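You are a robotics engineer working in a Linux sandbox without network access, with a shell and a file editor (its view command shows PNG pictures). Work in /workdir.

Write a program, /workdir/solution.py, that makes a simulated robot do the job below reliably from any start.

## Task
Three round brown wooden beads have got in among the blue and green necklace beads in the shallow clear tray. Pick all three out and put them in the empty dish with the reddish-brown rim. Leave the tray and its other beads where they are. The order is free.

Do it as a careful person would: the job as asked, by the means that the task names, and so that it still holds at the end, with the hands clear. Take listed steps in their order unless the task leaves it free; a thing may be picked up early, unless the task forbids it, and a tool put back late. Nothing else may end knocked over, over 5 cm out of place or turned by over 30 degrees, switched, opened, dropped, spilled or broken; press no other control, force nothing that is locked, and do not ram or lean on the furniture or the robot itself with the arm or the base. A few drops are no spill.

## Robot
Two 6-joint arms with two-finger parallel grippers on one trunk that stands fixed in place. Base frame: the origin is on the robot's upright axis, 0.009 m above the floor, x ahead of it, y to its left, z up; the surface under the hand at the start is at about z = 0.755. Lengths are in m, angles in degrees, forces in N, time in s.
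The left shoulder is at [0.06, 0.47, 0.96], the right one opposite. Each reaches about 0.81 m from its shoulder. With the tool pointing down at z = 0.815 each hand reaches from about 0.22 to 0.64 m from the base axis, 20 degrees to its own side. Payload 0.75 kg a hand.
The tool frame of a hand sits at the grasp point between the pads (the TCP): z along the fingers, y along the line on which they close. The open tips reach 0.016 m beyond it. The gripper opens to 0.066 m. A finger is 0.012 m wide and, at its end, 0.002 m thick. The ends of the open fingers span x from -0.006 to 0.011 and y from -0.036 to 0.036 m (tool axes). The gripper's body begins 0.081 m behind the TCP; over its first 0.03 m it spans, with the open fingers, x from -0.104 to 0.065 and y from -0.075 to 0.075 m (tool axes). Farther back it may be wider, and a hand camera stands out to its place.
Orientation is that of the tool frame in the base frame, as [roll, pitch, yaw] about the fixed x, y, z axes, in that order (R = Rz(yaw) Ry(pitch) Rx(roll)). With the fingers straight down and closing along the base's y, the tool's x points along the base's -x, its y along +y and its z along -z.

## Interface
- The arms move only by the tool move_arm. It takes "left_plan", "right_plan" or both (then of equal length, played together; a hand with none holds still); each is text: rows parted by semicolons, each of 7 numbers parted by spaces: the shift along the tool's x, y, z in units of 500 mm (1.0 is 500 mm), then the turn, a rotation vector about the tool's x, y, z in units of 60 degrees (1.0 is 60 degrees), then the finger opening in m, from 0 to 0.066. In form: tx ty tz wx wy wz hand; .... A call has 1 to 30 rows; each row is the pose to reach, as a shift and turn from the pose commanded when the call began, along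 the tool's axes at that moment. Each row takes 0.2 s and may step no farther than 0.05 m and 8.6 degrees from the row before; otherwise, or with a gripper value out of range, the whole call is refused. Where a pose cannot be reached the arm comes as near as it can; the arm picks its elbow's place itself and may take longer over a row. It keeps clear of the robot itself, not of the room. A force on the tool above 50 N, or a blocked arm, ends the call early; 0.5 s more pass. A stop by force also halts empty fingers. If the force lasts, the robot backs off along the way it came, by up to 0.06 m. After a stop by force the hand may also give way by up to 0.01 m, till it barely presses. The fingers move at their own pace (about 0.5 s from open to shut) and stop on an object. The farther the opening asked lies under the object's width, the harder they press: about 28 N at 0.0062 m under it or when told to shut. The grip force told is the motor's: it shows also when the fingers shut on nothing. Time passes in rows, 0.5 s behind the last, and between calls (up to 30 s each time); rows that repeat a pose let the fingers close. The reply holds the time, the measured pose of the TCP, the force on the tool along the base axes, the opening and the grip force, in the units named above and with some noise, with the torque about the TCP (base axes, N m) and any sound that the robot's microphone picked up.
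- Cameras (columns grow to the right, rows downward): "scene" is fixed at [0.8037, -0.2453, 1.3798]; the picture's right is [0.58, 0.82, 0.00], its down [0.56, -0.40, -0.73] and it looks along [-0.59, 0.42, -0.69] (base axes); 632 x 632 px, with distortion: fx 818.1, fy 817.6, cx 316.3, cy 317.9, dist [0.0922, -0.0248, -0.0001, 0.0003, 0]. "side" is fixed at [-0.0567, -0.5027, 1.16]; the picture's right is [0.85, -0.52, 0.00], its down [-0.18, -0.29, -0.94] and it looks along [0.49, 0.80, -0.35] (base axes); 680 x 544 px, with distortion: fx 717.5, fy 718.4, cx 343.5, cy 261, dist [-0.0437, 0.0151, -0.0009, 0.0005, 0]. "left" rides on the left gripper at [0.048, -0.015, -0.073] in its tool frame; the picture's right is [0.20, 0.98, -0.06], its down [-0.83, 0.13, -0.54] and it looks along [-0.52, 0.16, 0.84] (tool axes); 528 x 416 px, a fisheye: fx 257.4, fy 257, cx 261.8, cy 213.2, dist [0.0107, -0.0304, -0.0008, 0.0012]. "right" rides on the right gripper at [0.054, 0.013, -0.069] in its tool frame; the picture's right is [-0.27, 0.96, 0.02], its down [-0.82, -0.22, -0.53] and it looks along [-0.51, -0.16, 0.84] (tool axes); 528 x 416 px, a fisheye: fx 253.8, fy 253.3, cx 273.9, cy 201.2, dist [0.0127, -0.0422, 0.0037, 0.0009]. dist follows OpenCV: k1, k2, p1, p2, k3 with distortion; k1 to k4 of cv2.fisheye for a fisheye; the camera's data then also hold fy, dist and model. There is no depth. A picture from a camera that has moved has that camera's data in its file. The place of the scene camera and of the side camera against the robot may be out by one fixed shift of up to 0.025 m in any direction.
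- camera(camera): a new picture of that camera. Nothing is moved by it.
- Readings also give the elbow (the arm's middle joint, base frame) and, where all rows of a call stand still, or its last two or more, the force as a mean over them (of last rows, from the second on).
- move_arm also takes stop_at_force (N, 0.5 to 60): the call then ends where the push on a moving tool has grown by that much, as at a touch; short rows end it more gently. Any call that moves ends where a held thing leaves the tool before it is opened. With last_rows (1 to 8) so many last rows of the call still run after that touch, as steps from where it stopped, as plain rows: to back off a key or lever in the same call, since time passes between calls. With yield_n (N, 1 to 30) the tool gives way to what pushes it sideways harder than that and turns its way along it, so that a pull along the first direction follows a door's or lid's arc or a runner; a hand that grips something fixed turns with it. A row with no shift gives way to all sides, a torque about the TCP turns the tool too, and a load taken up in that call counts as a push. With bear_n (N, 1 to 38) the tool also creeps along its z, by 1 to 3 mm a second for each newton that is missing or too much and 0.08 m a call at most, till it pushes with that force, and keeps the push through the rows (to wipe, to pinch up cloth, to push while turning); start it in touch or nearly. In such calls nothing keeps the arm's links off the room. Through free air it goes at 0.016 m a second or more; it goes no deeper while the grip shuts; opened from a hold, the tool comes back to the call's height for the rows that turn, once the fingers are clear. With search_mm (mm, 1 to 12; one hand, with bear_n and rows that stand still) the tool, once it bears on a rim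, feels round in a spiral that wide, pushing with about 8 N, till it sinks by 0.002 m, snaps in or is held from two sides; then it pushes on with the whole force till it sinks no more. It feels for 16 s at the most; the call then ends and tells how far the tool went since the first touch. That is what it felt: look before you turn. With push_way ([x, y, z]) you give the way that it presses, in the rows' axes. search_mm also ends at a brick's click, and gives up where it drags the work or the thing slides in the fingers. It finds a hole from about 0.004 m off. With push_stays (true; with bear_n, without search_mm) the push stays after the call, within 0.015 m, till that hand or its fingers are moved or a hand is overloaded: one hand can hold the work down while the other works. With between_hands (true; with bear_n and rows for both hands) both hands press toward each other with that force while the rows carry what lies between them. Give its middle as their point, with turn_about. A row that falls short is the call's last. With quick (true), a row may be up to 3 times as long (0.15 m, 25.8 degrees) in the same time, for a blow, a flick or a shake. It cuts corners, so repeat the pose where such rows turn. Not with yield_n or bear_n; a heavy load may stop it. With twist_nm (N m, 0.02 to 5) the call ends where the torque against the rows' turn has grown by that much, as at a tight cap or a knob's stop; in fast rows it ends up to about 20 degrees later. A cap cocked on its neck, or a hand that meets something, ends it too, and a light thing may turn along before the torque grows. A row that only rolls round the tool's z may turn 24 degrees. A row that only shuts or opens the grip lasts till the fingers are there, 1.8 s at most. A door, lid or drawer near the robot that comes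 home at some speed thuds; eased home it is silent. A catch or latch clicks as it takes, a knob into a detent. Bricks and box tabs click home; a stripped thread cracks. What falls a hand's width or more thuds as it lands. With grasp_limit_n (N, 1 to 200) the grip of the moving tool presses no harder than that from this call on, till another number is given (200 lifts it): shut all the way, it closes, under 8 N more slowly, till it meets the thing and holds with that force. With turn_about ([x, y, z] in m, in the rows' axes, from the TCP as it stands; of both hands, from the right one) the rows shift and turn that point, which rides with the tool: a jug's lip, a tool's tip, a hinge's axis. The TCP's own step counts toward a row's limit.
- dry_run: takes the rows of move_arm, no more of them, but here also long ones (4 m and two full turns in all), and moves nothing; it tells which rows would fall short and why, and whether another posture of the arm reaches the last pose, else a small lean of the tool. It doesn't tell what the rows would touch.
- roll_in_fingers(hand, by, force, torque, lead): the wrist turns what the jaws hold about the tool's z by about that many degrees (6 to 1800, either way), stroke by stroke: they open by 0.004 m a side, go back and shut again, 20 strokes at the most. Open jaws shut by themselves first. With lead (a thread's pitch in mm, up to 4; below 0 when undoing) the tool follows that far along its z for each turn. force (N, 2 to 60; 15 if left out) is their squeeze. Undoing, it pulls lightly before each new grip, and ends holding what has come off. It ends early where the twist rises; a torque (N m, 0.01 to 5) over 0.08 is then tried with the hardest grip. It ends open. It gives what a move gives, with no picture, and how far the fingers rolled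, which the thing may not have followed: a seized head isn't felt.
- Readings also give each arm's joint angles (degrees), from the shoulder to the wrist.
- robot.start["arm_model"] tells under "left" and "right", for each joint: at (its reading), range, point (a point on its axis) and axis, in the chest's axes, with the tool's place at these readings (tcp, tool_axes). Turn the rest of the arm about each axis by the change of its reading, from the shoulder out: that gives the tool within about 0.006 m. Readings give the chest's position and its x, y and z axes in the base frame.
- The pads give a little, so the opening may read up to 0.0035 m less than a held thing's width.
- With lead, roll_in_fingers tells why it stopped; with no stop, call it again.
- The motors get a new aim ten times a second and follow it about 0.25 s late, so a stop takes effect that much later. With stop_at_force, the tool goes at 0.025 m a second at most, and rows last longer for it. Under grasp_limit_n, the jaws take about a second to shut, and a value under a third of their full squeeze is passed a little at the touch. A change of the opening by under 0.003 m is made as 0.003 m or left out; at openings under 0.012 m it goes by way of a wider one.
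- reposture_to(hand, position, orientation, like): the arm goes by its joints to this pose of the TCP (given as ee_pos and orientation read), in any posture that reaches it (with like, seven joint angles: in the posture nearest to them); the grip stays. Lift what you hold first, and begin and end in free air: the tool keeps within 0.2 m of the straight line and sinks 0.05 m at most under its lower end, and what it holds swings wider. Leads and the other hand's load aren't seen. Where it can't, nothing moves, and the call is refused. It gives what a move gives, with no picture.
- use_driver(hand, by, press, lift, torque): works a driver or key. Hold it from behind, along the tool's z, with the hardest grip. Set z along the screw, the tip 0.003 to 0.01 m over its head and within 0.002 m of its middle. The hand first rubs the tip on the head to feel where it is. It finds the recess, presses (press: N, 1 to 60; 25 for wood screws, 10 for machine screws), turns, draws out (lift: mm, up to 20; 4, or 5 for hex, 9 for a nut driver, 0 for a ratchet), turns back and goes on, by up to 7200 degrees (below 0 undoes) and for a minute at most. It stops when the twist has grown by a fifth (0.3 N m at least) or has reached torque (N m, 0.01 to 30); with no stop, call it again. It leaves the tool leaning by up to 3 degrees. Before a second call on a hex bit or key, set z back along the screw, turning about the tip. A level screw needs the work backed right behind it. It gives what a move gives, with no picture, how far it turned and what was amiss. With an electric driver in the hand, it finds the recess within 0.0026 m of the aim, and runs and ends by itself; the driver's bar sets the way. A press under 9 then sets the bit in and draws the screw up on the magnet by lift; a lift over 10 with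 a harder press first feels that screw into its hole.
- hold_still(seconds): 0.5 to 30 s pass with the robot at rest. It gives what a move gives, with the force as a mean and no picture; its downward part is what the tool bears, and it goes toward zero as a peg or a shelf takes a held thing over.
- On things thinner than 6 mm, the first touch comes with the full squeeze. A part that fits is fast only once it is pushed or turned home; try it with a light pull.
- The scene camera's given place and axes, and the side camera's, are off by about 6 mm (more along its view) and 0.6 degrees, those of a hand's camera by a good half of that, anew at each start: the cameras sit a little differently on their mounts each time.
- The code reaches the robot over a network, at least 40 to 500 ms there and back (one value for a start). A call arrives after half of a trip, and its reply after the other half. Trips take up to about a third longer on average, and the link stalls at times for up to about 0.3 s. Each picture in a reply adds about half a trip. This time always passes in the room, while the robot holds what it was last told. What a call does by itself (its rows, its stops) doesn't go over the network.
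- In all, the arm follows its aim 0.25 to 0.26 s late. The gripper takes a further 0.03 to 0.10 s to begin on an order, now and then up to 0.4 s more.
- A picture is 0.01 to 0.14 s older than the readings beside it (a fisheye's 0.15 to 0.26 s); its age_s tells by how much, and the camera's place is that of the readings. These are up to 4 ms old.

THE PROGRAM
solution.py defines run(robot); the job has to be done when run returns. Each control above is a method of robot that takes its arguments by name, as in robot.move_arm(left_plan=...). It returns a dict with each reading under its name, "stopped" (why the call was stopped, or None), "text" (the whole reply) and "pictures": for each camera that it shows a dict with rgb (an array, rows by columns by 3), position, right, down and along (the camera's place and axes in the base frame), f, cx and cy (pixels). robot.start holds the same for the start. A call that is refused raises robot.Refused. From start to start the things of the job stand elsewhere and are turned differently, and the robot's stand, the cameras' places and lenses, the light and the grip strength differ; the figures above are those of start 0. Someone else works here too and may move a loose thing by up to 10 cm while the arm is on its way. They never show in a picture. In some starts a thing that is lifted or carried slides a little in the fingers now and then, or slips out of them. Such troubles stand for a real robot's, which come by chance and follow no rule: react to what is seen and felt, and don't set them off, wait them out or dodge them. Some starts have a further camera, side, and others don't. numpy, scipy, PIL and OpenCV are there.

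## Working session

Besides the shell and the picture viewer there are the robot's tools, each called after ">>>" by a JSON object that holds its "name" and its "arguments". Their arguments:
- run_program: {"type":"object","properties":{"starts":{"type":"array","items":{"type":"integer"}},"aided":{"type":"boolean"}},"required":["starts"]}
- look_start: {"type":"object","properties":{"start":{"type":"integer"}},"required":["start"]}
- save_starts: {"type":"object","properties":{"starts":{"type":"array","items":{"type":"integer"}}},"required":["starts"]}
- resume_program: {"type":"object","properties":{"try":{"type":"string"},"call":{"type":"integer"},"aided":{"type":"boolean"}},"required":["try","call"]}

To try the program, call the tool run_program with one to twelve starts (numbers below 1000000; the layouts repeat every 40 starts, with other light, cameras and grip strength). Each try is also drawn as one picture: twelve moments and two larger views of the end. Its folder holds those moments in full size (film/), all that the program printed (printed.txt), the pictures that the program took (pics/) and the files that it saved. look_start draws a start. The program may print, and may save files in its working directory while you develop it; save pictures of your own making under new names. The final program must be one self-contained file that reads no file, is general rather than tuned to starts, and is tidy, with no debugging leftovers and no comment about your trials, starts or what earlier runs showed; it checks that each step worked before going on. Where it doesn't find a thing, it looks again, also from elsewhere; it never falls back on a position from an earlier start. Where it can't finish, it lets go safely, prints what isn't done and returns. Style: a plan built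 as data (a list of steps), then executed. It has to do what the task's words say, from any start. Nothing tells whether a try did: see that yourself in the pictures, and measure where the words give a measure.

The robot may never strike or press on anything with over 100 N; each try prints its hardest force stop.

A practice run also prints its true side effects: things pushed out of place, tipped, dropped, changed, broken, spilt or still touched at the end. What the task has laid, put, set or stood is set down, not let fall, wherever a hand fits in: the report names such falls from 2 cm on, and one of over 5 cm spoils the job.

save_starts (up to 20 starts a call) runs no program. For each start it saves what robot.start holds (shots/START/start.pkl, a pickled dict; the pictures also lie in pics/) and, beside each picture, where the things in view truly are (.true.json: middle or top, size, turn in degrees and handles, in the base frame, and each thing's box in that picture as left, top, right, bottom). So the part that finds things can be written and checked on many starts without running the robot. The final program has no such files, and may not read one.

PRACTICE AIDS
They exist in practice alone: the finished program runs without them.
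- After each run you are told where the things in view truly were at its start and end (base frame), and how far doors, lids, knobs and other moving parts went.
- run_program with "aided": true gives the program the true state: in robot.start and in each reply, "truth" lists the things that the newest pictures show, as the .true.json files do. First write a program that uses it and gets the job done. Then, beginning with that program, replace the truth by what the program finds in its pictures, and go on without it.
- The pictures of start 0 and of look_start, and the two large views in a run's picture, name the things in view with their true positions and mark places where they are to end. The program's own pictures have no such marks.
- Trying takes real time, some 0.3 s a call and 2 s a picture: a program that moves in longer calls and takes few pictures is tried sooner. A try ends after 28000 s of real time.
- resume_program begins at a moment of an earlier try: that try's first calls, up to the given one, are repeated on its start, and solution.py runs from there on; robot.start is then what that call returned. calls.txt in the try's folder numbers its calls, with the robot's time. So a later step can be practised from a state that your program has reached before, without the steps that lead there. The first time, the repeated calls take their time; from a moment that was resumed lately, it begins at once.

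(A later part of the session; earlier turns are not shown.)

>>> {"name": "run_program", "arguments": {"starts": [830001,841214,852429,863643,874858,886072,897287,908504,919716,930931,942145,953364]}}

```text
start 830001: the program ran to its end; ended at 351 s after 169 calls; force stops 0; side effects: none; picture: runs/046_start830001/film.png
truly, at the start (base frame, m): wooden bead middle [0.454, 0.02, 0.704], turned 59.0 degrees; sorting dish top [0.344, -0.18, 0.698], turned 127.0 degrees; wooden bead middle [0.475, -0.015, 0.704], turned -178.0 degrees; wooden bead middle [0.453, -0.02, 0.704], turned -178.0 degrees; bead tray middle [0.465, -0.002, 0.702], turned -161.0 degrees; sorting dish middle [0.344, -0.18, 0.707], turned 127.0 degrees; crystal bead middle [0.405, 0.021, 0.698], turned -95.0 degrees; crystal bead middle [0.394, -0.295, 0.699], turned -67.0 degrees; pearl bead middle [0.423, 0.015, 0.7], turned -171.0 degrees; faceted bead middle [0.406, -0.298, 0.7], turned -30.0 degrees; small crystal bead middle [0.486, -0.116, 0.697], turned 35.0 degrees; speckled bead middle [0.421, 0.006, 0.701], turned 128.0 degrees; small crystal bead middle [0.489, -0.12, 0.697], turned 60.0 degrees; speckled bead middle [0.389, -0.305, 0.7], turned 44.0 degrees; pearl bead middle [0.398, -0.302, 0.699], turned -168.0 degrees; speckled bead middle [0.431, 0.013, 0.701], turned 98.0 degrees
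truly, at the end (base frame, m): wooden bead middle [0.371, -0.166, 0.707], turned -4.0 degrees; sorting dish top [0.354, -0.181, 0.698], turned 128.0 degrees; wooden bead middle [0.358, -0.189, 0.707], turned 144.0 degrees; wooden bead middle [0.334, -0.195, 0.707], turned 86.0 degrees; bead tray middle [0.465, -0.002, 0.702], turned -161.0 degrees; lid middle [0.541, 0.584, 0.853], turned -87.0 degrees; power key of the scale middle [0.418, 0.352, 0.713], slid to -0.0 (shut 0.0, open 0.001); arm of the pliers middle [0.42, -0.546, 0.699], turned to 0.0 degrees (shut 0.0, open 30.0); leaf of the tweezers middle [0.442, -0.494, 0.699], turned to -0.0 degrees (shut 0.0, open 5.0); tweezers middle [0.449, -0.498, 0.699], turned 7.0 degrees; pearl bead middle [0.415, -0.366, 0.699], turned -104.0 degrees; faceted bead middle [0.378, -0.33, 0.7], turned -30.0 degrees; chain-nose pliers middle [0.439, -0.572, 0.699], turned 4.0 degrees; oval bead middle [0.388, -0.325, 0.702], turned -67.0 degrees; bead box middle [0.404, -0.333, 0.707], turned -104.0 degrees; crystal bead middle [0.421, -0.352, 0.699], turned -104.0 degrees
truly, parts that move: power key of the scale slides from 0 (shut) to 1 (open) mm: -0 at the start, -0 to -0 on the way, -0 at the end; arm of the pliers turns from 0 (shut) to 30 (open) degrees: 0 at the start, 0 to 0 on the way, 0 at the end; leaf of the tweezers turns from 0 (shut) to 5 (open) degrees: -0 at the start, -0 to -0 on the way, -0 at the end
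Done: all three wooden beads lie in the dish.

start 841214: the program ran to its end; ended at 354 s after 169 calls; force stops 0; side effects: none; picture: runs/046_start841214/film.png
truly, at the start (base frame, m): wooden bead middle [0.501, 0.095, 0.769], turned -164.0 degrees; sorting dish top [0.326, -0.183, 0.762], turned 88.0 degrees; wooden bead middle [0.487, 0.052, 0.769], turned 133.0 degrees; wooden bead middle [0.467, 0.067, 0.769], turned 133.0 degrees; bead tray middle [0.491, 0.07, 0.766], turned 150.0 degrees; sorting dish middle [0.326, -0.183, 0.771], turned 88.0 degrees; small crystal bead middle [0.47, -0.067, 0.761], turned -129.0 degrees; small crystal bead middle [0.488, -0.059, 0.761], turned -114.0 degrees; beading line middle [0.5, -0.029, 0.764]; flower pendant middle [0.51, -0.137, 0.763], turned -89.0 degrees; oval bead middle [0.519, -0.114, 0.764], turned -18.0 degrees; pearl bead middle [0.517, -0.056, 0.762], turned -154.0 degrees; faceted bead middle [0.526, -0.103, 0.764], turned -35.0 degrees; crystal bead middle [0.522, -0.063, 0.762], turned -131.0 degrees; faceted bead middle [0.531, -0.095, 0.764], turned -26.0 degrees; pearl bead middle [0.528, -0.068, 0.762], turned -122.0 degrees
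truly, at the end (base frame, m): wooden bead middle [0.317, -0.166, 0.772], turned -122.0 degrees; sorting dish top [0.327, -0.178, 0.762], turned 88.0 degrees; wooden bead middle [0.302, -0.195, 0.772], turned 160.0 degrees; wooden bead middle [0.341, -0.193, 0.772], turned 155.0 degrees; bead tray middle [0.49, 0.07, 0.766], turned 150.0 degrees; tare key of the scale middle [0.426, 0.459, 0.778], slid to -0.0 (shut 0.0, open 0.002); power key of the scale middle [0.441, 0.535, 0.778], slid to -0.0 (shut 0.0, open 0.002); tweezers middle [0.434, -0.441, 0.763], turned -51.0 degrees; leaf of the tweezers middle [0.434, -0.433, 0.763], turned to -0.0 degrees (shut 0.0, open 5.0); bead scale middle [0.483, 0.487, 0.77], turned -102.0 degrees; arm of the pliers middle [0.474, -0.55, 0.762], turned to 0.0 degrees (shut 0.0, open 30.0); pearl bead middle [0.457, -0.365, 0.764], turned -110.0 degrees; faceted bead middle [0.419, -0.321, 0.764], turned -36.0 degrees; pearl bead middle [0.429, -0.327, 0.764], turned 11.0 degrees; oval bead middle [0.431, -0.317, 0.766], turned -73.0 degrees; chain-nose pliers middle [0.49, -0.578, 0.762], turned -3.0 degrees
truly, parts that move: leaf of the tweezers turns from 0 (shut) to 5 (open) degrees: -0 at the start, -0 to -0 on the way, -0 at the end; arm of the pliers turns from 0 (shut) to 30 (open) degrees: 0 at the start, 0 to 0 on the way, 0 at the end; tare key of the scale slides from 0 (shut) to 2 (open) mm: -0 at the start, -0 to -0 on the way, -0 at the end; power key of the scale slides from 0 (shut) to 2 (open) mm: -0 at the start, -0 to -0 on the way, -0 at the end
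Done: all three wooden beads lie in the dish.

start 852429: the program ran to its end; ended at 318 s after 159 calls; force stops 0; side effects: none; picture: runs/046_start852429/film.png
truly, at the start (base frame, m): wooden bead middle [0.575, 0.084, 0.878], turned -4.0 degrees; sorting dish top [0.484, -0.022, 0.871], turned -140.0 degrees; wooden bead middle [0.557, 0.125, 0.878], turned -45.0 degrees; wooden bead middle [0.581, 0.128, 0.878], turned -4.0 degrees; bead tray middle [0.566, 0.11, 0.875], turned 13.0 degrees; sorting dish middle [0.484, -0.022, 0.88], turned -140.0 degrees; faceted bead middle [0.536, 0.074, 0.873], turned 35.0 degrees; small crystal bead middle [0.542, 0.123, 0.871], turned 13.0 degrees; small crystal bead middle [0.559, 0.109, 0.871], turned 42.0 degrees; small crystal bead middle [0.576, 0.057, 0.869], turned 24.0 degrees; small crystal bead middle [0.564, 0.104, 0.871], turned -2.0 degrees; small crystal bead middle [0.575, 0.102, 0.871], turned 2.0 degrees; small crystal bead middle [0.58, 0.109, 0.871], turned 17.0 degrees; small crystal bead middle [0.586, 0.096, 0.871], turned 2.0 degrees; small crystal bead middle [0.597, 0.115, 0.871], turned 43.0 degrees; speckled bead middle [0.601, 0.089, 0.874], turned -88.0 degrees
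truly, at the end (base frame, m): wooden bead middle [0.481, -0.045, 0.881], turned 26.0 degrees; sorting dish top [0.484, -0.018, 0.871], turned -140.0 degrees; wooden bead middle [0.472, -0.009, 0.881], turned -47.0 degrees; wooden bead middle [0.507, -0.018, 0.881], turned -74.0 degrees; bead tray middle [0.566, 0.11, 0.875], turned 12.0 degrees; large pearl bead middle [0.569, 0.4, 0.878], turned 81.0 degrees; large pearl bead middle [0.573, 0.412, 0.878], turned 7.0 degrees; large pearl bead middle [0.577, 0.424, 0.878], turned 118.0 degrees; large pearl bead middle [0.577, 0.39, 0.878], turned 44.0 degrees; large pearl bead middle [0.581, 0.403, 0.878], turned -57.0 degrees; large pearl bead middle [0.585, 0.415, 0.878], turned 44.0 degrees; large pearl bead middle [0.59, 0.427, 0.878], turned -168.0 degrees; pearl dish middle [0.589, 0.398, 0.881], turned -30.0 degrees; large pearl bead middle [0.59, 0.393, 0.878], turned 155.0 degrees; large pearl bead middle [0.594, 0.405, 0.878], turned -94.0 degrees; large pearl bead middle [0.599, 0.417, 0.878], turned 7.0 degrees
Done: all three wooden beads lie in the dish.

start 863643: the program ran to its end; ended at 349 s after 162 calls; force stops 0; side effects: none; picture: runs/046_start863643/film.png
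truly, at the start (base frame, m): wooden bead middle [0.512, 0.159, 0.721], turned 28.0 degrees; sorting dish top [0.279, -0.062, 0.716], turned -66.0 degrees; wooden bead middle [0.474, 0.172, 0.721], turned -63.0 degrees; wooden bead middle [0.482, 0.195, 0.721], turned 142.0 degrees; bead tray middle [0.49, 0.168, 0.719], turned 59.0 degrees; large pearl bead middle [0.413, 0.299, 0.721], turned 24.0 degrees; large pearl bead middle [0.409, 0.317, 0.721], turned -13.0 degrees; large pearl bead middle [0.417, 0.309, 0.721], turned 98.0 degrees; large pearl bead middle [0.412, 0.328, 0.721], turned 24.0 degrees; large pearl bead middle [0.42, 0.32, 0.721], turned -114.0 degrees; large pearl bead middle [0.428, 0.312, 0.721], turned -151.0 degrees; pearl dish middle [0.42, 0.313, 0.724], turned -87.0 degrees; large pearl bead middle [0.423, 0.331, 0.721], turned -50.0 degrees; large pearl bead middle [0.435, 0.303, 0.721], turned 172.0 degrees; large pearl bead middle [0.431, 0.323, 0.721], turned -13.0 degrees; large pearl bead middle [0.439, 0.314, 0.721], turned -50.0 degrees
truly, at the end (base frame, m): wooden bead middle [0.284, -0.058, 0.724], turned 6.0 degrees; sorting dish top [0.279, -0.065, 0.716], turned -66.0 degrees; wooden bead middle [0.259, -0.077, 0.724], turned -36.0 degrees; wooden bead middle [0.288, -0.092, 0.724], turned 121.0 degrees; bead tray middle [0.49, 0.168, 0.719], turned 59.0 degrees; power key of the scale middle [0.335, 0.45, 0.73], slid to -0.0 (shut 0.0, open 0.001); tare key of the scale middle [0.362, 0.388, 0.73], slid to -0.0 (shut 0.0, open 0.001); bead scale middle [0.389, 0.437, 0.722], turned -67.0 degrees; bottle of distilled water middle [0.435, 0.688, 0.807], turned -72.0 degrees; large pearl bead middle [0.412, 0.328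, 0.721], turned 24.0 degrees; large pearl bead middle [0.423, 0.331, 0.721], turned -50.0 degrees; large pearl bead middle [0.409, 0.317, 0.721], turned -13.0 degrees; large pearl bead middle [0.434, 0.334, 0.721], turned 61.0 degrees; large pearl bead middle [0.42, 0.32, 0.721], turned -114.0 degrees; chain-nose pliers middle [0.504, -0.409, 0.716], turned -41.0 degrees; large pearl bead middle [0.431, 0.323, 0.721], turned -13.0 degrees
truly, parts that move: power key of the scale slides from 0 (shut) to 1 (open) mm: -0 at the start, -0 to -0 on the way, -0 at the end; tare key of the scale slides from 0 (shut) to 1 (open) mm: -0 at the start, -0 to -0 on the way, -0 at the end
Done: all three wooden beads lie in the dish.

start 874858: the program ran to its end; ended at 300 s after 169 calls; force stops 0; side effects: none; picture: runs/046_start874858/film.png
truly, at the start (base frame, m): wooden bead middle [0.446, 0.046, 0.735], turned 63.0 degrees; sorting dish top [0.279, -0.179, 0.729], turned -13.0 degrees; wooden bead middle [0.428, 0.09, 0.735], turned -141.0 degrees; wooden bead middle [0.473, 0.074, 0.735], turned -159.0 degrees; bead tray middle [0.452, 0.069, 0.732], turned -23.0 degrees; sorting dish middle [0.279, -0.179, 0.737], turned -13.0 degrees; large pearl bead middle [0.494, 0.222, 0.735], turned 19.0 degrees; small crystal bead middle [0.442, 0.09, 0.729], turned -23.0 degrees; large pearl bead middle [0.491, 0.241, 0.735], turned -18.0 degrees; large pearl bead middle [0.499, 0.232, 0.735], turned 93.0 degrees; large pearl bead middle [0.495, 0.251, 0.735], turned 19.0 degrees; faceted bead middle [0.413, 0.059, 0.731], turned -1.0 degrees; large pearl bead middle [0.503, 0.243, 0.735], turned -119.0 degrees; pearl dish middle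 [0.502, 0.235, 0.737], turned -92.0 degrees; faceted bead middle [0.382, -0.231, 0.731], turned 21.0 degrees; large pearl bead middle [0.51, 0.234, 0.735], turned -156.0 degrees
truly, at the end (base frame, m): wooden bead middle [0.27, -0.174, 0.737], turned 133.0 degrees; sorting dish top [0.284, -0.171, 0.729], turned -13.0 degrees; wooden bead middle [0.273, -0.198, 0.737], turned 177.0 degrees; wooden bead middle [0.299, -0.192, 0.737], turned -142.0 degrees; bead tray middle [0.452, 0.069, 0.732], turned -23.0 degrees; lid middle [0.546, 0.586, 0.89], turned -38.0 degrees; chain-nose pliers middle [0.391, -0.464, 0.729], turned -47.0 degrees; tweezers middle [0.349, -0.383, 0.73], turned -26.0 degrees; arm of the pliers middle [0.398, -0.439, 0.729], turned to 0.0 degrees (shut 0.0, open 30.0); leaf of the tweezers middle [0.345, -0.376, 0.73], turned to -0.0 degrees (shut 0.0, open 5.0); tare key of the scale middle [0.399, 0.347, 0.743], slid to -0.0 (shut 0.0, open 0.001); bead scale middle [0.443, 0.381, 0.736], turned -90.0 degrees; bottle of distilled water middle [0.546, 0.586, 0.81], turned -38.0 degrees; faceted bead middle [0.389, -0.272, 0.731], turned 21.0 degrees; polishing cloth middle [0.4, -0.663, 0.727], its own corners [[0.321, -0.583, 0.731], [0.317, -0.745, 0.726], [0.483, -0.747, 0.728], [0.482, -0.579, 0.726]], 96% lying open; pearl bead middle [0.382, -0.262, 0.73], turned -80.0 degrees
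truly, parts that move: arm of the pliers turns from 0 (shut) to 30 (open) degrees: 0 at the start, 0 to 0 on the way, 0 at the end; leaf of the tweezers turns from 0 (shut) to 5 (open) degrees: -0 at the start, -0 to -0 on the way, -0 at the end; power key of the scale slides from 0 (shut) to 1 (open) mm: -0 at the start, -0 to -0 on the way, -0 at the end; tare key of the scale slides from 0 (shut) to 1 (open) mm: -0 at the start, -0 to -0 on the way, -0 at the end
Done: all three wooden beads lie in the dish.

start 886072: the program ran to its end; ended at 329 s after 174 calls; force stops 0; side effects: none; picture: runs/046_start886072/film.png
truly, at the start (base frame, m): wooden bead middle [0.539, 0.198, 0.736], turned 179.0 degrees; sorting dish top [0.374, -0.142, 0.73], turned 166.0 degrees; wooden bead middle [0.559, 0.16, 0.736], turned -178.0 degrees; wooden bead middle [0.521, 0.143, 0.736], turned -73.0 degrees; bead tray middle [0.549, 0.175, 0.734], turned -164.0 degrees; large pearl bead middle [0.433, 0.26, 0.736], turned -8.0 degrees; large pearl bead middle [0.443, 0.268, 0.736], turned 66.0 degrees; large pearl bead middle [0.456, 0.251, 0.736], turned 140.0 degrees; large pearl bead middle [0.441, 0.28, 0.736], turned -45.0 degrees; large pearl bead middle [0.455, 0.264, 0.736], turned 177.0 degrees; pearl dish middle [0.449, 0.269, 0.738], turned -119.0 degrees; large pearl bead middle [0.452, 0.276, 0.736], turned -146.0 degrees; large pearl bead middle [0.467, 0.259, 0.736], turned -82.0 degrees; large pearl bead middle [0.45, 0.288, 0.736], turned -8.0 degrees; large pearl bead middle [0.464, 0.272, 0.736], turned -45.0 degrees; large pearl bead middle [0.462, 0.284, 0.736], turned -82.0 degrees
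truly, at the end (base frame, m): wooden bead middle [0.393, -0.145, 0.739], turned -144.0 degrees; sorting dish top [0.375, -0.143, 0.73], turned 166.0 degrees; wooden bead middle [0.367, -0.169, 0.739], turned 163.0 degrees; wooden bead middle [0.369, -0.132, 0.739], turned -21.0 degrees; bead tray middle [0.548, 0.174, 0.734], turned -164.0 degrees; tweezers middle [0.511, -0.378, 0.731], turned -17.0 degrees; leaf of the tweezers middle [0.506, -0.371, 0.731], turned to -0.0 degrees (shut 0.0, open 5.0); large pearl bead middle [0.45, 0.288, 0.736], turned -8.0 degrees; large pearl bead middle [0.441, 0.28, 0.736], turned -45.0 degrees; pearl bead middle [0.477, -0.302, 0.731], turned -136.0 degrees; small crystal bead middle [0.466, -0.291, 0.73], turned -136.0 degrees; large pearl bead middle [0.462, 0.284, 0.736], turned -82.0 degrees; large pearl bead middle [0.452, 0.276, 0.736], turned -146.0 degrees; large pearl bead middle [0.443, 0.268, 0.736], turned 66.0 degrees; large pearl bead middle [0.433, 0.26, 0.736], turned -8.0 degrees; pearl dish middle [0.449, 0.269, 0.738], turned -119.0 degrees
truly, parts that move: leaf of the tweezers turns from 0 (shut) to 5 (open) degrees: -0 at the start, -0 to -0 on the way, -0 at the end; tare key of the scale slides from 0 (shut) to 2 (open) mm: -0 at the start, -0 to -0 on the way, -0 at the end
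Done: all three wooden beads lie in the dish.

start 897287: the program ran to its end; ended at 335 s after 171 calls; force stops 0; side effects: none; picture: runs/046_start897287/film.png
truly, at the start (base frame, m): wooden bead middle [0.772, 0.266, 0.852], turned 93.0 degrees; sorting dish top [0.482, 0.067, 0.846], turned -92.0 degrees; wooden bead middle [0.729, 0.255, 0.852], turned -165.0 degrees; wooden bead middle [0.717, 0.286, 0.852], turned 109.0 degrees; bead tray middle [0.746, 0.261, 0.85], turned 92.0 degrees; sorting dish middle [0.482, 0.067, 0.855], turned -92.0 degrees; beading line middle [0.632, 0.168, 0.844]; speckled bead middle [0.608, -0.072, 0.849], turned 112.0 degrees; pearl bead middle [0.609, -0.063, 0.848], turned -100.0 degrees; pearl bead middle [0.61, -0.083, 0.848], turned 11.0 degrees; small crystal bead middle [0.639, 0.154, 0.845], turned 43.0 degrees; pearl bead middle [0.617, -0.059, 0.848], turned 122.0 degrees; pearl bead middle [0.616, -0.068, 0.848], turned -174.0 degrees; pearl bead middle [0.617, -0.078, 0.848], turned 149.0 degrees; pearl bead middle [0.618, -0.05, 0.848], turned 75.0 degrees; pearl bead middle [0.618, -0.086, 0.848], turned -63.0 degrees
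truly, at the end (base frame, m): wooden bead middle [0.464, 0.064, 0.856], turned 27.0 degrees; sorting dish top [0.485, 0.065, 0.846], turned -92.0 degrees; wooden bead middle [0.489, 0.089, 0.856], turned 174.0 degrees; wooden bead middle [0.5, 0.052, 0.856], turned 68.0 degrees; bead tray middle [0.746, 0.261, 0.85], turned 92.0 degrees; tare key of the scale middle [0.509, 0.574, 0.862], slid to -0.0 (shut 0.0, open 0.002); power key of the scale middle [0.502, 0.649, 0.862], slid to -0.0 (shut 0.0, open 0.002); bead scale middle [0.554, 0.616, 0.854], turned -84.0 degrees
truly, parts that move: tare key of the scale slides from 0 (shut) to 2 (open) mm: -0 at the start, -0 to -0 on the way, -0 at the end; power key of the scale slides from 0 (shut) to 2 (open) mm: -0 at the start, -0 to -0 on the way, -0 at the end
Done: all three wooden beads lie in the dish.

start 908504: the program ran to its end; ended at 318 s after 164 calls; force stops 0; side effects: none; picture: runs/046_start908504/film.png
truly, at the start (base frame, m): wooden bead middle [0.466, 0.123, 0.699], turned -43.0 degrees; sorting dish top [0.297, -0.168, 0.694], turned 177.0 degrees; wooden bead middle [0.459, 0.075, 0.699], turned -138.0 degrees; wooden bead middle [0.429, 0.089, 0.699], turned -158.0 degrees; bead tray middle [0.464, 0.099, 0.697], turned 166.0 degrees; crystal bead middle [0.427, 0.15, 0.694], turned -128.0 degrees; speckled bead middle [0.433, 0.129, 0.696], turned 97.0 degrees; sorting dish middle [0.297, -0.168, 0.702], turned 177.0 degrees; speckled bead middle [0.444, 0.129, 0.696], turned 66.0 degrees; crystal bead middle [0.436, 0.114, 0.695], turned 162.0 degrees; faceted bead middle [0.497, -0.236, 0.695], turned 40.0 degrees; flower pendant middle [0.538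, -0.13, 0.694], turned -89.0 degrees; beading line middle [0.505, -0.04, 0.693]; oval bead middle [0.544, -0.109, 0.695], turned -2.0 degrees; pearl bead middle [0.506, -0.234, 0.695], turned 77.0 degrees; faceted bead middle [0.502, 0.116, 0.695], turned -171.0 degrees
truly, at the end (base frame, m): wooden bead middle [0.269, -0.175, 0.702], turned 24.0 degrees; sorting dish top [0.302, -0.167, 0.694], turned 176.0 degrees; wooden bead middle [0.3, -0.179, 0.702], turned -90.0 degrees; wooden bead middle [0.315, -0.161, 0.702], turned 146.0 degrees; bead tray middle [0.463, 0.099, 0.697], turned 166.0 degrees; power key of the scale middle [0.438, 0.447, 0.708], slid to -0.0 (shut 0.0, open 0.001); tare key of the scale middle [0.414, 0.383, 0.708], slid to -0.0 (shut 0.0, open 0.001); tweezers middle [0.465, -0.378, 0.694], turned -24.0 degrees; leaf of the tweezers middle [0.461, -0.371, 0.694], turned to -0.0 degrees (shut 0.0, open 5.0); bead scale middle [0.467, 0.399, 0.7], turned -111.0 degrees; lid middle [0.578, 0.68, 0.856], turned -105.0 degrees; arm of the pliers middle [0.526, -0.422, 0.694], turned to -0.0 degrees (shut 0.0, open 30.0); chain-nose pliers middle [0.557, -0.424, 0.694], turned 54.0 degrees; faceted bead middle [0.517, -0.273, 0.695], turned 40.0 degrees; oval bead middle [0.516, -0.262, 0.697], turned 3.0 degrees; sorting dish middle [0.302, -0.167, 0.702], turned 176.0 degrees
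truly, parts that move: leaf of the tweezers turns from 0 (shut) to 5 (open) degrees: -0 at the start, -0 to -0 on the way, -0 at the end; arm of the pliers turns from 0 (shut) to 30 (open) degrees: -0 at the start, -0 to -0 on the way, -0 at the end; power key of the scale slides from 0 (shut) to 1 (open) mm: -0 at the start, -0 to -0 on the way, -0 at the end; tare key of the scale slides from 0 (shut) to 1 (open) mm: -0 at the start, -0 to -0 on the way, -0 at the end
Done: all three wooden beads lie in the dish.

start 919716: the program ran to its end; ended at 324 s after 174 calls; force stops 0; side effects: none; picture: runs/046_start919716/film.png
truly, at the start (base frame, m): wooden bead middle [0.363, 0.414, 0.673], turned 19.0 degrees; sorting dish top [0.3, 0.099, 0.668], turned -49.0 degrees; wooden bead middle [0.399, 0.399, 0.673], turned -91.0 degrees; wooden bead middle [0.385, 0.383, 0.673], turned -157.0 degrees; bead tray middle [0.384, 0.403, 0.671], turned -124.0 degrees; sorting dish middle [0.3, 0.099, 0.676], turned -49.0 degrees; faceted bead middle [0.382, 0.443, 0.669], turned -102.0 degrees; small crystal bead middle [0.388, 0.408, 0.667], turned -95.0 degrees; small crystal bead middle [0.382, 0.408, 0.667], turned -139.0 degrees; small crystal bead middle [0.407, 0.409, 0.667], turned -124.0 degrees; small crystal bead middle [0.374, 0.403, 0.667], turned -135.0 degrees; speckled bead middle [0.35, 0.396, 0.67], turned 135.0 degrees; small crystal bead middle [0.375, 0.395, 0.667], turned -120.0 degrees; small crystal bead middle [0.364, 0.4, 0.667], turned -135.0 degrees; crystal bead middle [0.36, 0.383, 0.669], turned -129.0 degrees; speckled bead middle [0.346, 0.385, 0.67], turned 166.0 degrees
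truly, at the end (base frame, m): wooden bead middle [0.29, 0.115, 0.676], turned 0.0 degrees; sorting dish top [0.306, 0.1, 0.668], turned -49.0 degrees; wooden bead middle [0.322, 0.105, 0.675], turned -138.0 degrees; wooden bead middle [0.297, 0.081, 0.676], turned 77.0 degrees; bead tray middle [0.381, 0.405, 0.671], turned -124.0 degrees; faceted bead middle [0.379, 0.445, 0.67], turned -102.0 degrees; large pearl bead middle [0.224, 0.465, 0.673], turned 98.0 degrees; large pearl bead middle [0.226, 0.487, 0.673], turned -114.0 degrees; speckled bead middle [0.347, 0.397, 0.67], turned 136.0 degrees; pearl bead middle [0.339, 0.394, 0.669], turned -131.0 degrees; large pearl bead middle [0.215, 0.471, 0.673], turned 172.0 degrees; large pearl bead middle [0.216, 0.483, 0.673], turned -77.0 degrees; speckled bead middle [0.343, 0.387, 0.67], turned 163.0 degrees; large pearl bead middle [0.216, 0.494, 0.673], turned 24.0 degrees; crystal bead middle [0.324, 0.387, 0.668], turned -63.0 degrees; small crystal bead middle [0.361, 0.402, 0.667], turned -135.0 degrees
Done: all three wooden beads lie in the dish.

start 930931: the program ran to its end; ended at 304 s after 173 calls; force stops 0; side effects: none; picture: runs/046_start930931/film.png
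truly, at the start (base frame, m): wooden bead middle [0.512, 0.018, 0.833], turned 78.0 degrees; sorting dish top [0.462, -0.21, 0.827], turned -155.0 degrees; wooden bead middle [0.545, 0.045, 0.833], turned -153.0 degrees; wooden bead middle [0.56, 0.025, 0.833], turned 103.0 degrees; bead tray middle [0.536, 0.029, 0.831], turned -47.0 degrees; lid middle [0.604, 0.675, 1.026], turned -87.0 degrees; bottle of distilled water middle [0.604, 0.675, 0.927], turned -87.0 degrees; sorting dish middle [0.462, -0.21, 0.836], turned -155.0 degrees; faceted bead middle [0.491, 0.036, 0.829], turned -24.0 degrees; crystal bead middle [0.54, -0.041, 0.827], turned 19.0 degrees; pearl bead middle [0.538, -0.02, 0.828], turned -54.0 degrees; speckled bead middle [0.536, -0.011, 0.829], turned -146.0 degrees; small crystal bead middle [0.535, 0.006, 0.827], turned -57.0 degrees; speckled bead middle [0.547, -0.018, 0.829], turned -117.0 degrees; small crystal bead middle [0.534, 0.017, 0.827], turned -57.0 degrees; power key of the scale middle [0.519, 0.446, 0.843], slid to -0.0 (shut 0.0, open 0.002)
truly, at the end (base frame, m): wooden bead middle [0.432, -0.214, 0.836], turned 67.0 degrees; sorting dish top [0.463, -0.2, 0.827], turned -156.0 degrees; wooden bead middle [0.455, -0.218, 0.836], turned -121.0 degrees; wooden bead middle [0.481, -0.197, 0.836], turned 86.0 degrees; bead tray middle [0.536, 0.03, 0.831], turned -47.0 degrees; power key of the scale middle [0.519, 0.446, 0.843], slid to -0.0 (shut 0.0, open 0.002); lid middle [0.604, 0.675, 1.026], turned -87.0 degrees; tare key of the scale middle [0.531, 0.371, 0.843], slid to -0.0 (shut 0.0, open 0.002); faceted bead middle [0.532, -0.409, 0.829], turned -5.0 degrees; pearl bead middle [0.526, -0.387, 0.829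], turned -32.0 degrees; oval bead middle [0.54, -0.399, 0.832], turned -42.0 degrees; leaf of the tweezers middle [0.558, -0.489, 0.829], turned to -0.0 degrees (shut 0.0, open 5.0); tweezers middle [0.565, -0.495, 0.829], turned -4.0 degrees; speckled bead middle [0.552, -0.393, 0.829], turned 32.0 degrees; bead box middle [0.559, -0.4, 0.838], turned -79.0 degrees; bead scale middle [0.574, 0.417, 0.835], turned -81.0 degrees
truly, parts that move: power key of the scale slides from 0 (shut) to 2 (open) mm: -0 at the start, -0 to -0 on the way, -0 at the end; tare key of the scale slides from 0 (shut) to 2 (open) mm: -0 at the start, -0 to -0 on the way, -0 at the end; leaf of the tweezers turns from 0 (shut) to 5 (open) degrees: -0 at the start, -0 to -0 on the way, -0 at the end
Done: all three wooden beads lie in the dish.

start 942145: the program ran to its end; ended at 286 s after 161 calls; force stops 0; side effects: none; picture: runs/046_start942145/film.png
truly, at the start (base frame, m): wooden bead middle [0.541, -0.006, 0.735], turned -21.0 degrees; sorting dish top [0.296, -0.018, 0.729], turned 70.0 degrees; wooden bead middle [0.507, -0.026, 0.735], turned 92.0 degrees; wooden bead middle [0.503, -0.005, 0.735], turned 92.0 degrees; bead tray middle [0.52, -0.017, 0.733], turned 109.0 degrees; flower pendant middle [0.471, -0.165, 0.73], turned -94.0 degrees; oval bead middle [0.479, -0.145, 0.731], turned -8.0 degrees; faceted bead middle [0.483, -0.135, 0.731], turned -22.0 degrees; crystal bead middle [0.436, -0.273, 0.731], turned 85.0 degrees; faceted bead middle [0.485, -0.126, 0.731], turned -17.0 degrees; pearl bead middle [0.444, -0.272, 0.731], turned -53.0 degrees; pearl bead middle [0.432, -0.28, 0.731], turned -164.0 degrees; small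 crystal bead middle [0.455, -0.086, 0.728], turned -147.0 degrees; crystal bead middle [0.472, -0.098, 0.73], turned 48.0 degrees; oval bead middle [0.432, -0.289, 0.734], turned -26.0 degrees; speckled bead middle [0.44, -0.281, 0.732], turned 48.0 degrees
truly, at the end (base frame, m): wooden bead middle [0.277, -0.036, 0.737], turned 27.0 degrees; sorting dish top [0.297, -0.013, 0.729], turned 70.0 degrees; wooden bead middle [0.283, -0.02, 0.737], turned 112.0 degrees; wooden bead middle [0.299, 0.001, 0.738], turned 44.0 degrees; bead tray middle [0.52, -0.017, 0.733], turned 109.0 degrees; power key of the scale middle [0.391, 0.391, 0.744], slid to -0.0 (shut 0.0, open 0.001); lid middle [0.559, 0.625, 0.901], turned -69.0 degrees; bead scale middle [0.446, 0.388, 0.736], turned -55.0 degrees; tare key of the scale middle [0.429, 0.335, 0.744], slid to -0.0 (shut 0.0, open 0.001); chain-nose pliers middle [0.453, -0.538, 0.73], turned -35.0 degrees; arm of the pliers middle [0.455, -0.508, 0.73], turned to 0.0 degrees (shut 0.0, open 30.0); tweezers middle [0.48, -0.458, 0.731], turned -27.0 degrees; leaf of the tweezers middle [0.477, -0.45, 0.73], turned to -0.0 degrees (shut 0.0, open 5.0); faceted bead middle [0.427, -0.299, 0.732], turned 11.0 degrees; pearl bead middle [0.422, -0.288, 0.731], turned -90.0 degrees; oval bead middle [0.432, -0.289, 0.734], turned -26.0 degrees
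truly, parts that move: power key of the scale slides from 0 (shut) to 1 (open) mm: -0 at the start, -0 to -0 on the way, -0 at the end; tare key of the scale slides from 0 (shut) to 1 (open) mm: -0 at the start, -0 to -0 on the way, -0 at the end; arm of the pliers turns from 0 (shut) to 30 (open) degrees: 0 at the start, 0 to 0 on the way, 0 at the end; leaf of the tweezers turns from 0 (shut) to 5 (open) degrees: -0 at the start, -0 to -0 on the way, -0 at the end
Done: all three wooden beads lie in the dish.

start 953364: the program ran to its end; ended at 346 s after 161 calls; force stops 0; side effects: none; picture: runs/046_start953364/film.png
truly, at the start (base frame, m): wooden bead middle [0.667, 0.123, 0.796], turned 11.0 degrees; sorting dish top [0.458, -0.067, 0.789], turned 42.0 degrees; wooden bead middle [0.651, 0.081, 0.796], turned 130.0 degrees; wooden bead middle [0.632, 0.097, 0.796], turned 130.0 degrees; bead tray middle [0.656, 0.099, 0.793], turned 147.0 degrees; sorting dish middle [0.458, -0.067, 0.799], turned 42.0 degrees; large pearl bead middle [0.563, 0.26, 0.795], turned 0.0 degrees; large pearl bead middle [0.568, 0.282, 0.795], turned -37.0 degrees; large pearl bead middle [0.572, 0.27, 0.795], turned 74.0 degrees; pearl dish middle [0.578, 0.272, 0.798], turned -111.0 degrees; large pearl bead middle [0.58, 0.28, 0.795], turned -138.0 degrees; large pearl bead middle [0.576, 0.292, 0.795], turned 0.0 degrees; large pearl bead middle [0.588, 0.255, 0.795], turned 148.0 degrees; large pearl bead middle [0.585, 0.267, 0.795], turned -175.0 degrees; large pearl bead middle [0.589, 0.29, 0.795], turned -74.0 degrees; large pearl bead middle [0.593, 0.278, 0.795], turned -37.0 degrees
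truly, at the end (base frame, m): wooden bead middle [0.451, -0.053, 0.798], turned -99.0 degrees; sorting dish top [0.462, -0.07, 0.789], turned 42.0 degrees; wooden bead middle [0.485, -0.067, 0.799], turned 143.0 degrees; wooden bead middle [0.459, -0.095, 0.799], turned 144.0 degrees; bead tray middle [0.656, 0.098, 0.793], turned 147.0 degrees
Done: all three wooden beads lie in the dish.
```

```bash
cd /workdir; cmp solution.py runs/046_start953364/solution.py && cmp solution.py dev/final_046.py && echo "solution.py is the tested file"; cat runs/046_*/printed.txt | sed 's/\.Done/.\nDone/g' | sort | uniq -c; python - <<'E'
import numpy as np
# start: dish before, dish after, tray before, tray after, three beads at the end (mm)
D={830001:[(344,-180),(354,-181),(465,-2),(465,-2),(371,-166),(358,-189),(334,-195)],
841214:[(326,-183),(327,-178),(491,70),(490,70),(317,-166),(302,-195),(341,-193)],
852429:[(484,-22),(484,-18),(566,110),(566,110),(481,-45),(472,-9),(507,-18)],
863643:[(279,-62),(279,-65),(490,168),(490,168),(284,-58),(259,-77),(288,-92)],
874858:[(279,-179),(284,-171),(452,69),(452,69),(270,-174),(273,-198),(299,-192)],
886072:[(374,-142),(375,-143),(549,175),(548,174),(393,-145),(367,-169),(369,-132)],
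897287:[(482,67),(485,65),(746,261),(746,261),(464,64),(489,89),(500,52)],
908504:[(297,-168),(302,-167),(464,99),(463,99),(269,-175),(300,-179),(315,-161)],
919716:[(300,99),(306,100),(384,403),(381,405),(290,115),(322,105),(297,81)],
930931:[(462,-210),(463,-200),(536,29),(536,30),(432,-214),(455,-218),(481,-197)],
942145:[(296,-18),(297,-13),(520,-17),(520,-17),(277,-36),(283,-20),(299,1)],
953364:[(458,-67),(462,-70),(656,99),(656,98),(451,-53),(485,-67),(459,-95)]}
A=np.array(list(D.values()),float); n=lambda v:np.linalg.norm(v,axis=-1)
print('dish moved',n(A[:,1]-A[:,0]).max().round(1),'tray moved',n(A[:,3]-A[:,2]).max().round(1),'bead from dish middle',n(A[:,4:]-A[:,1:2]).max().round(1))
E
```

```text
solution.py is the tested file
     12 Done: all three wooden beads lie in the dish.
dish moved 10.0 tray moved 3.6 bead from dish middle 34.0
```

View /workdir/runs/046_start897287/film.png

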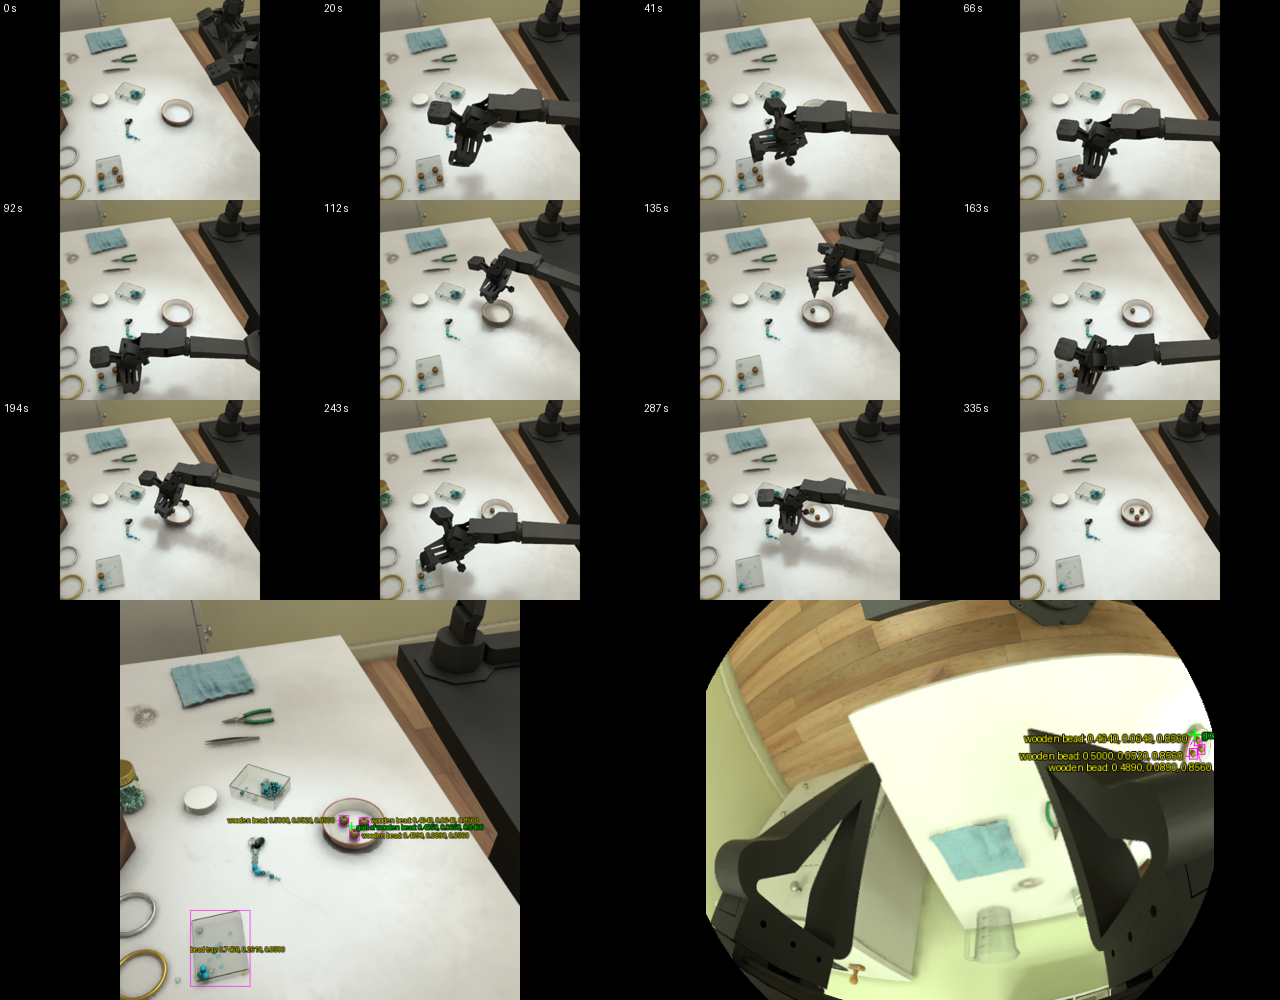

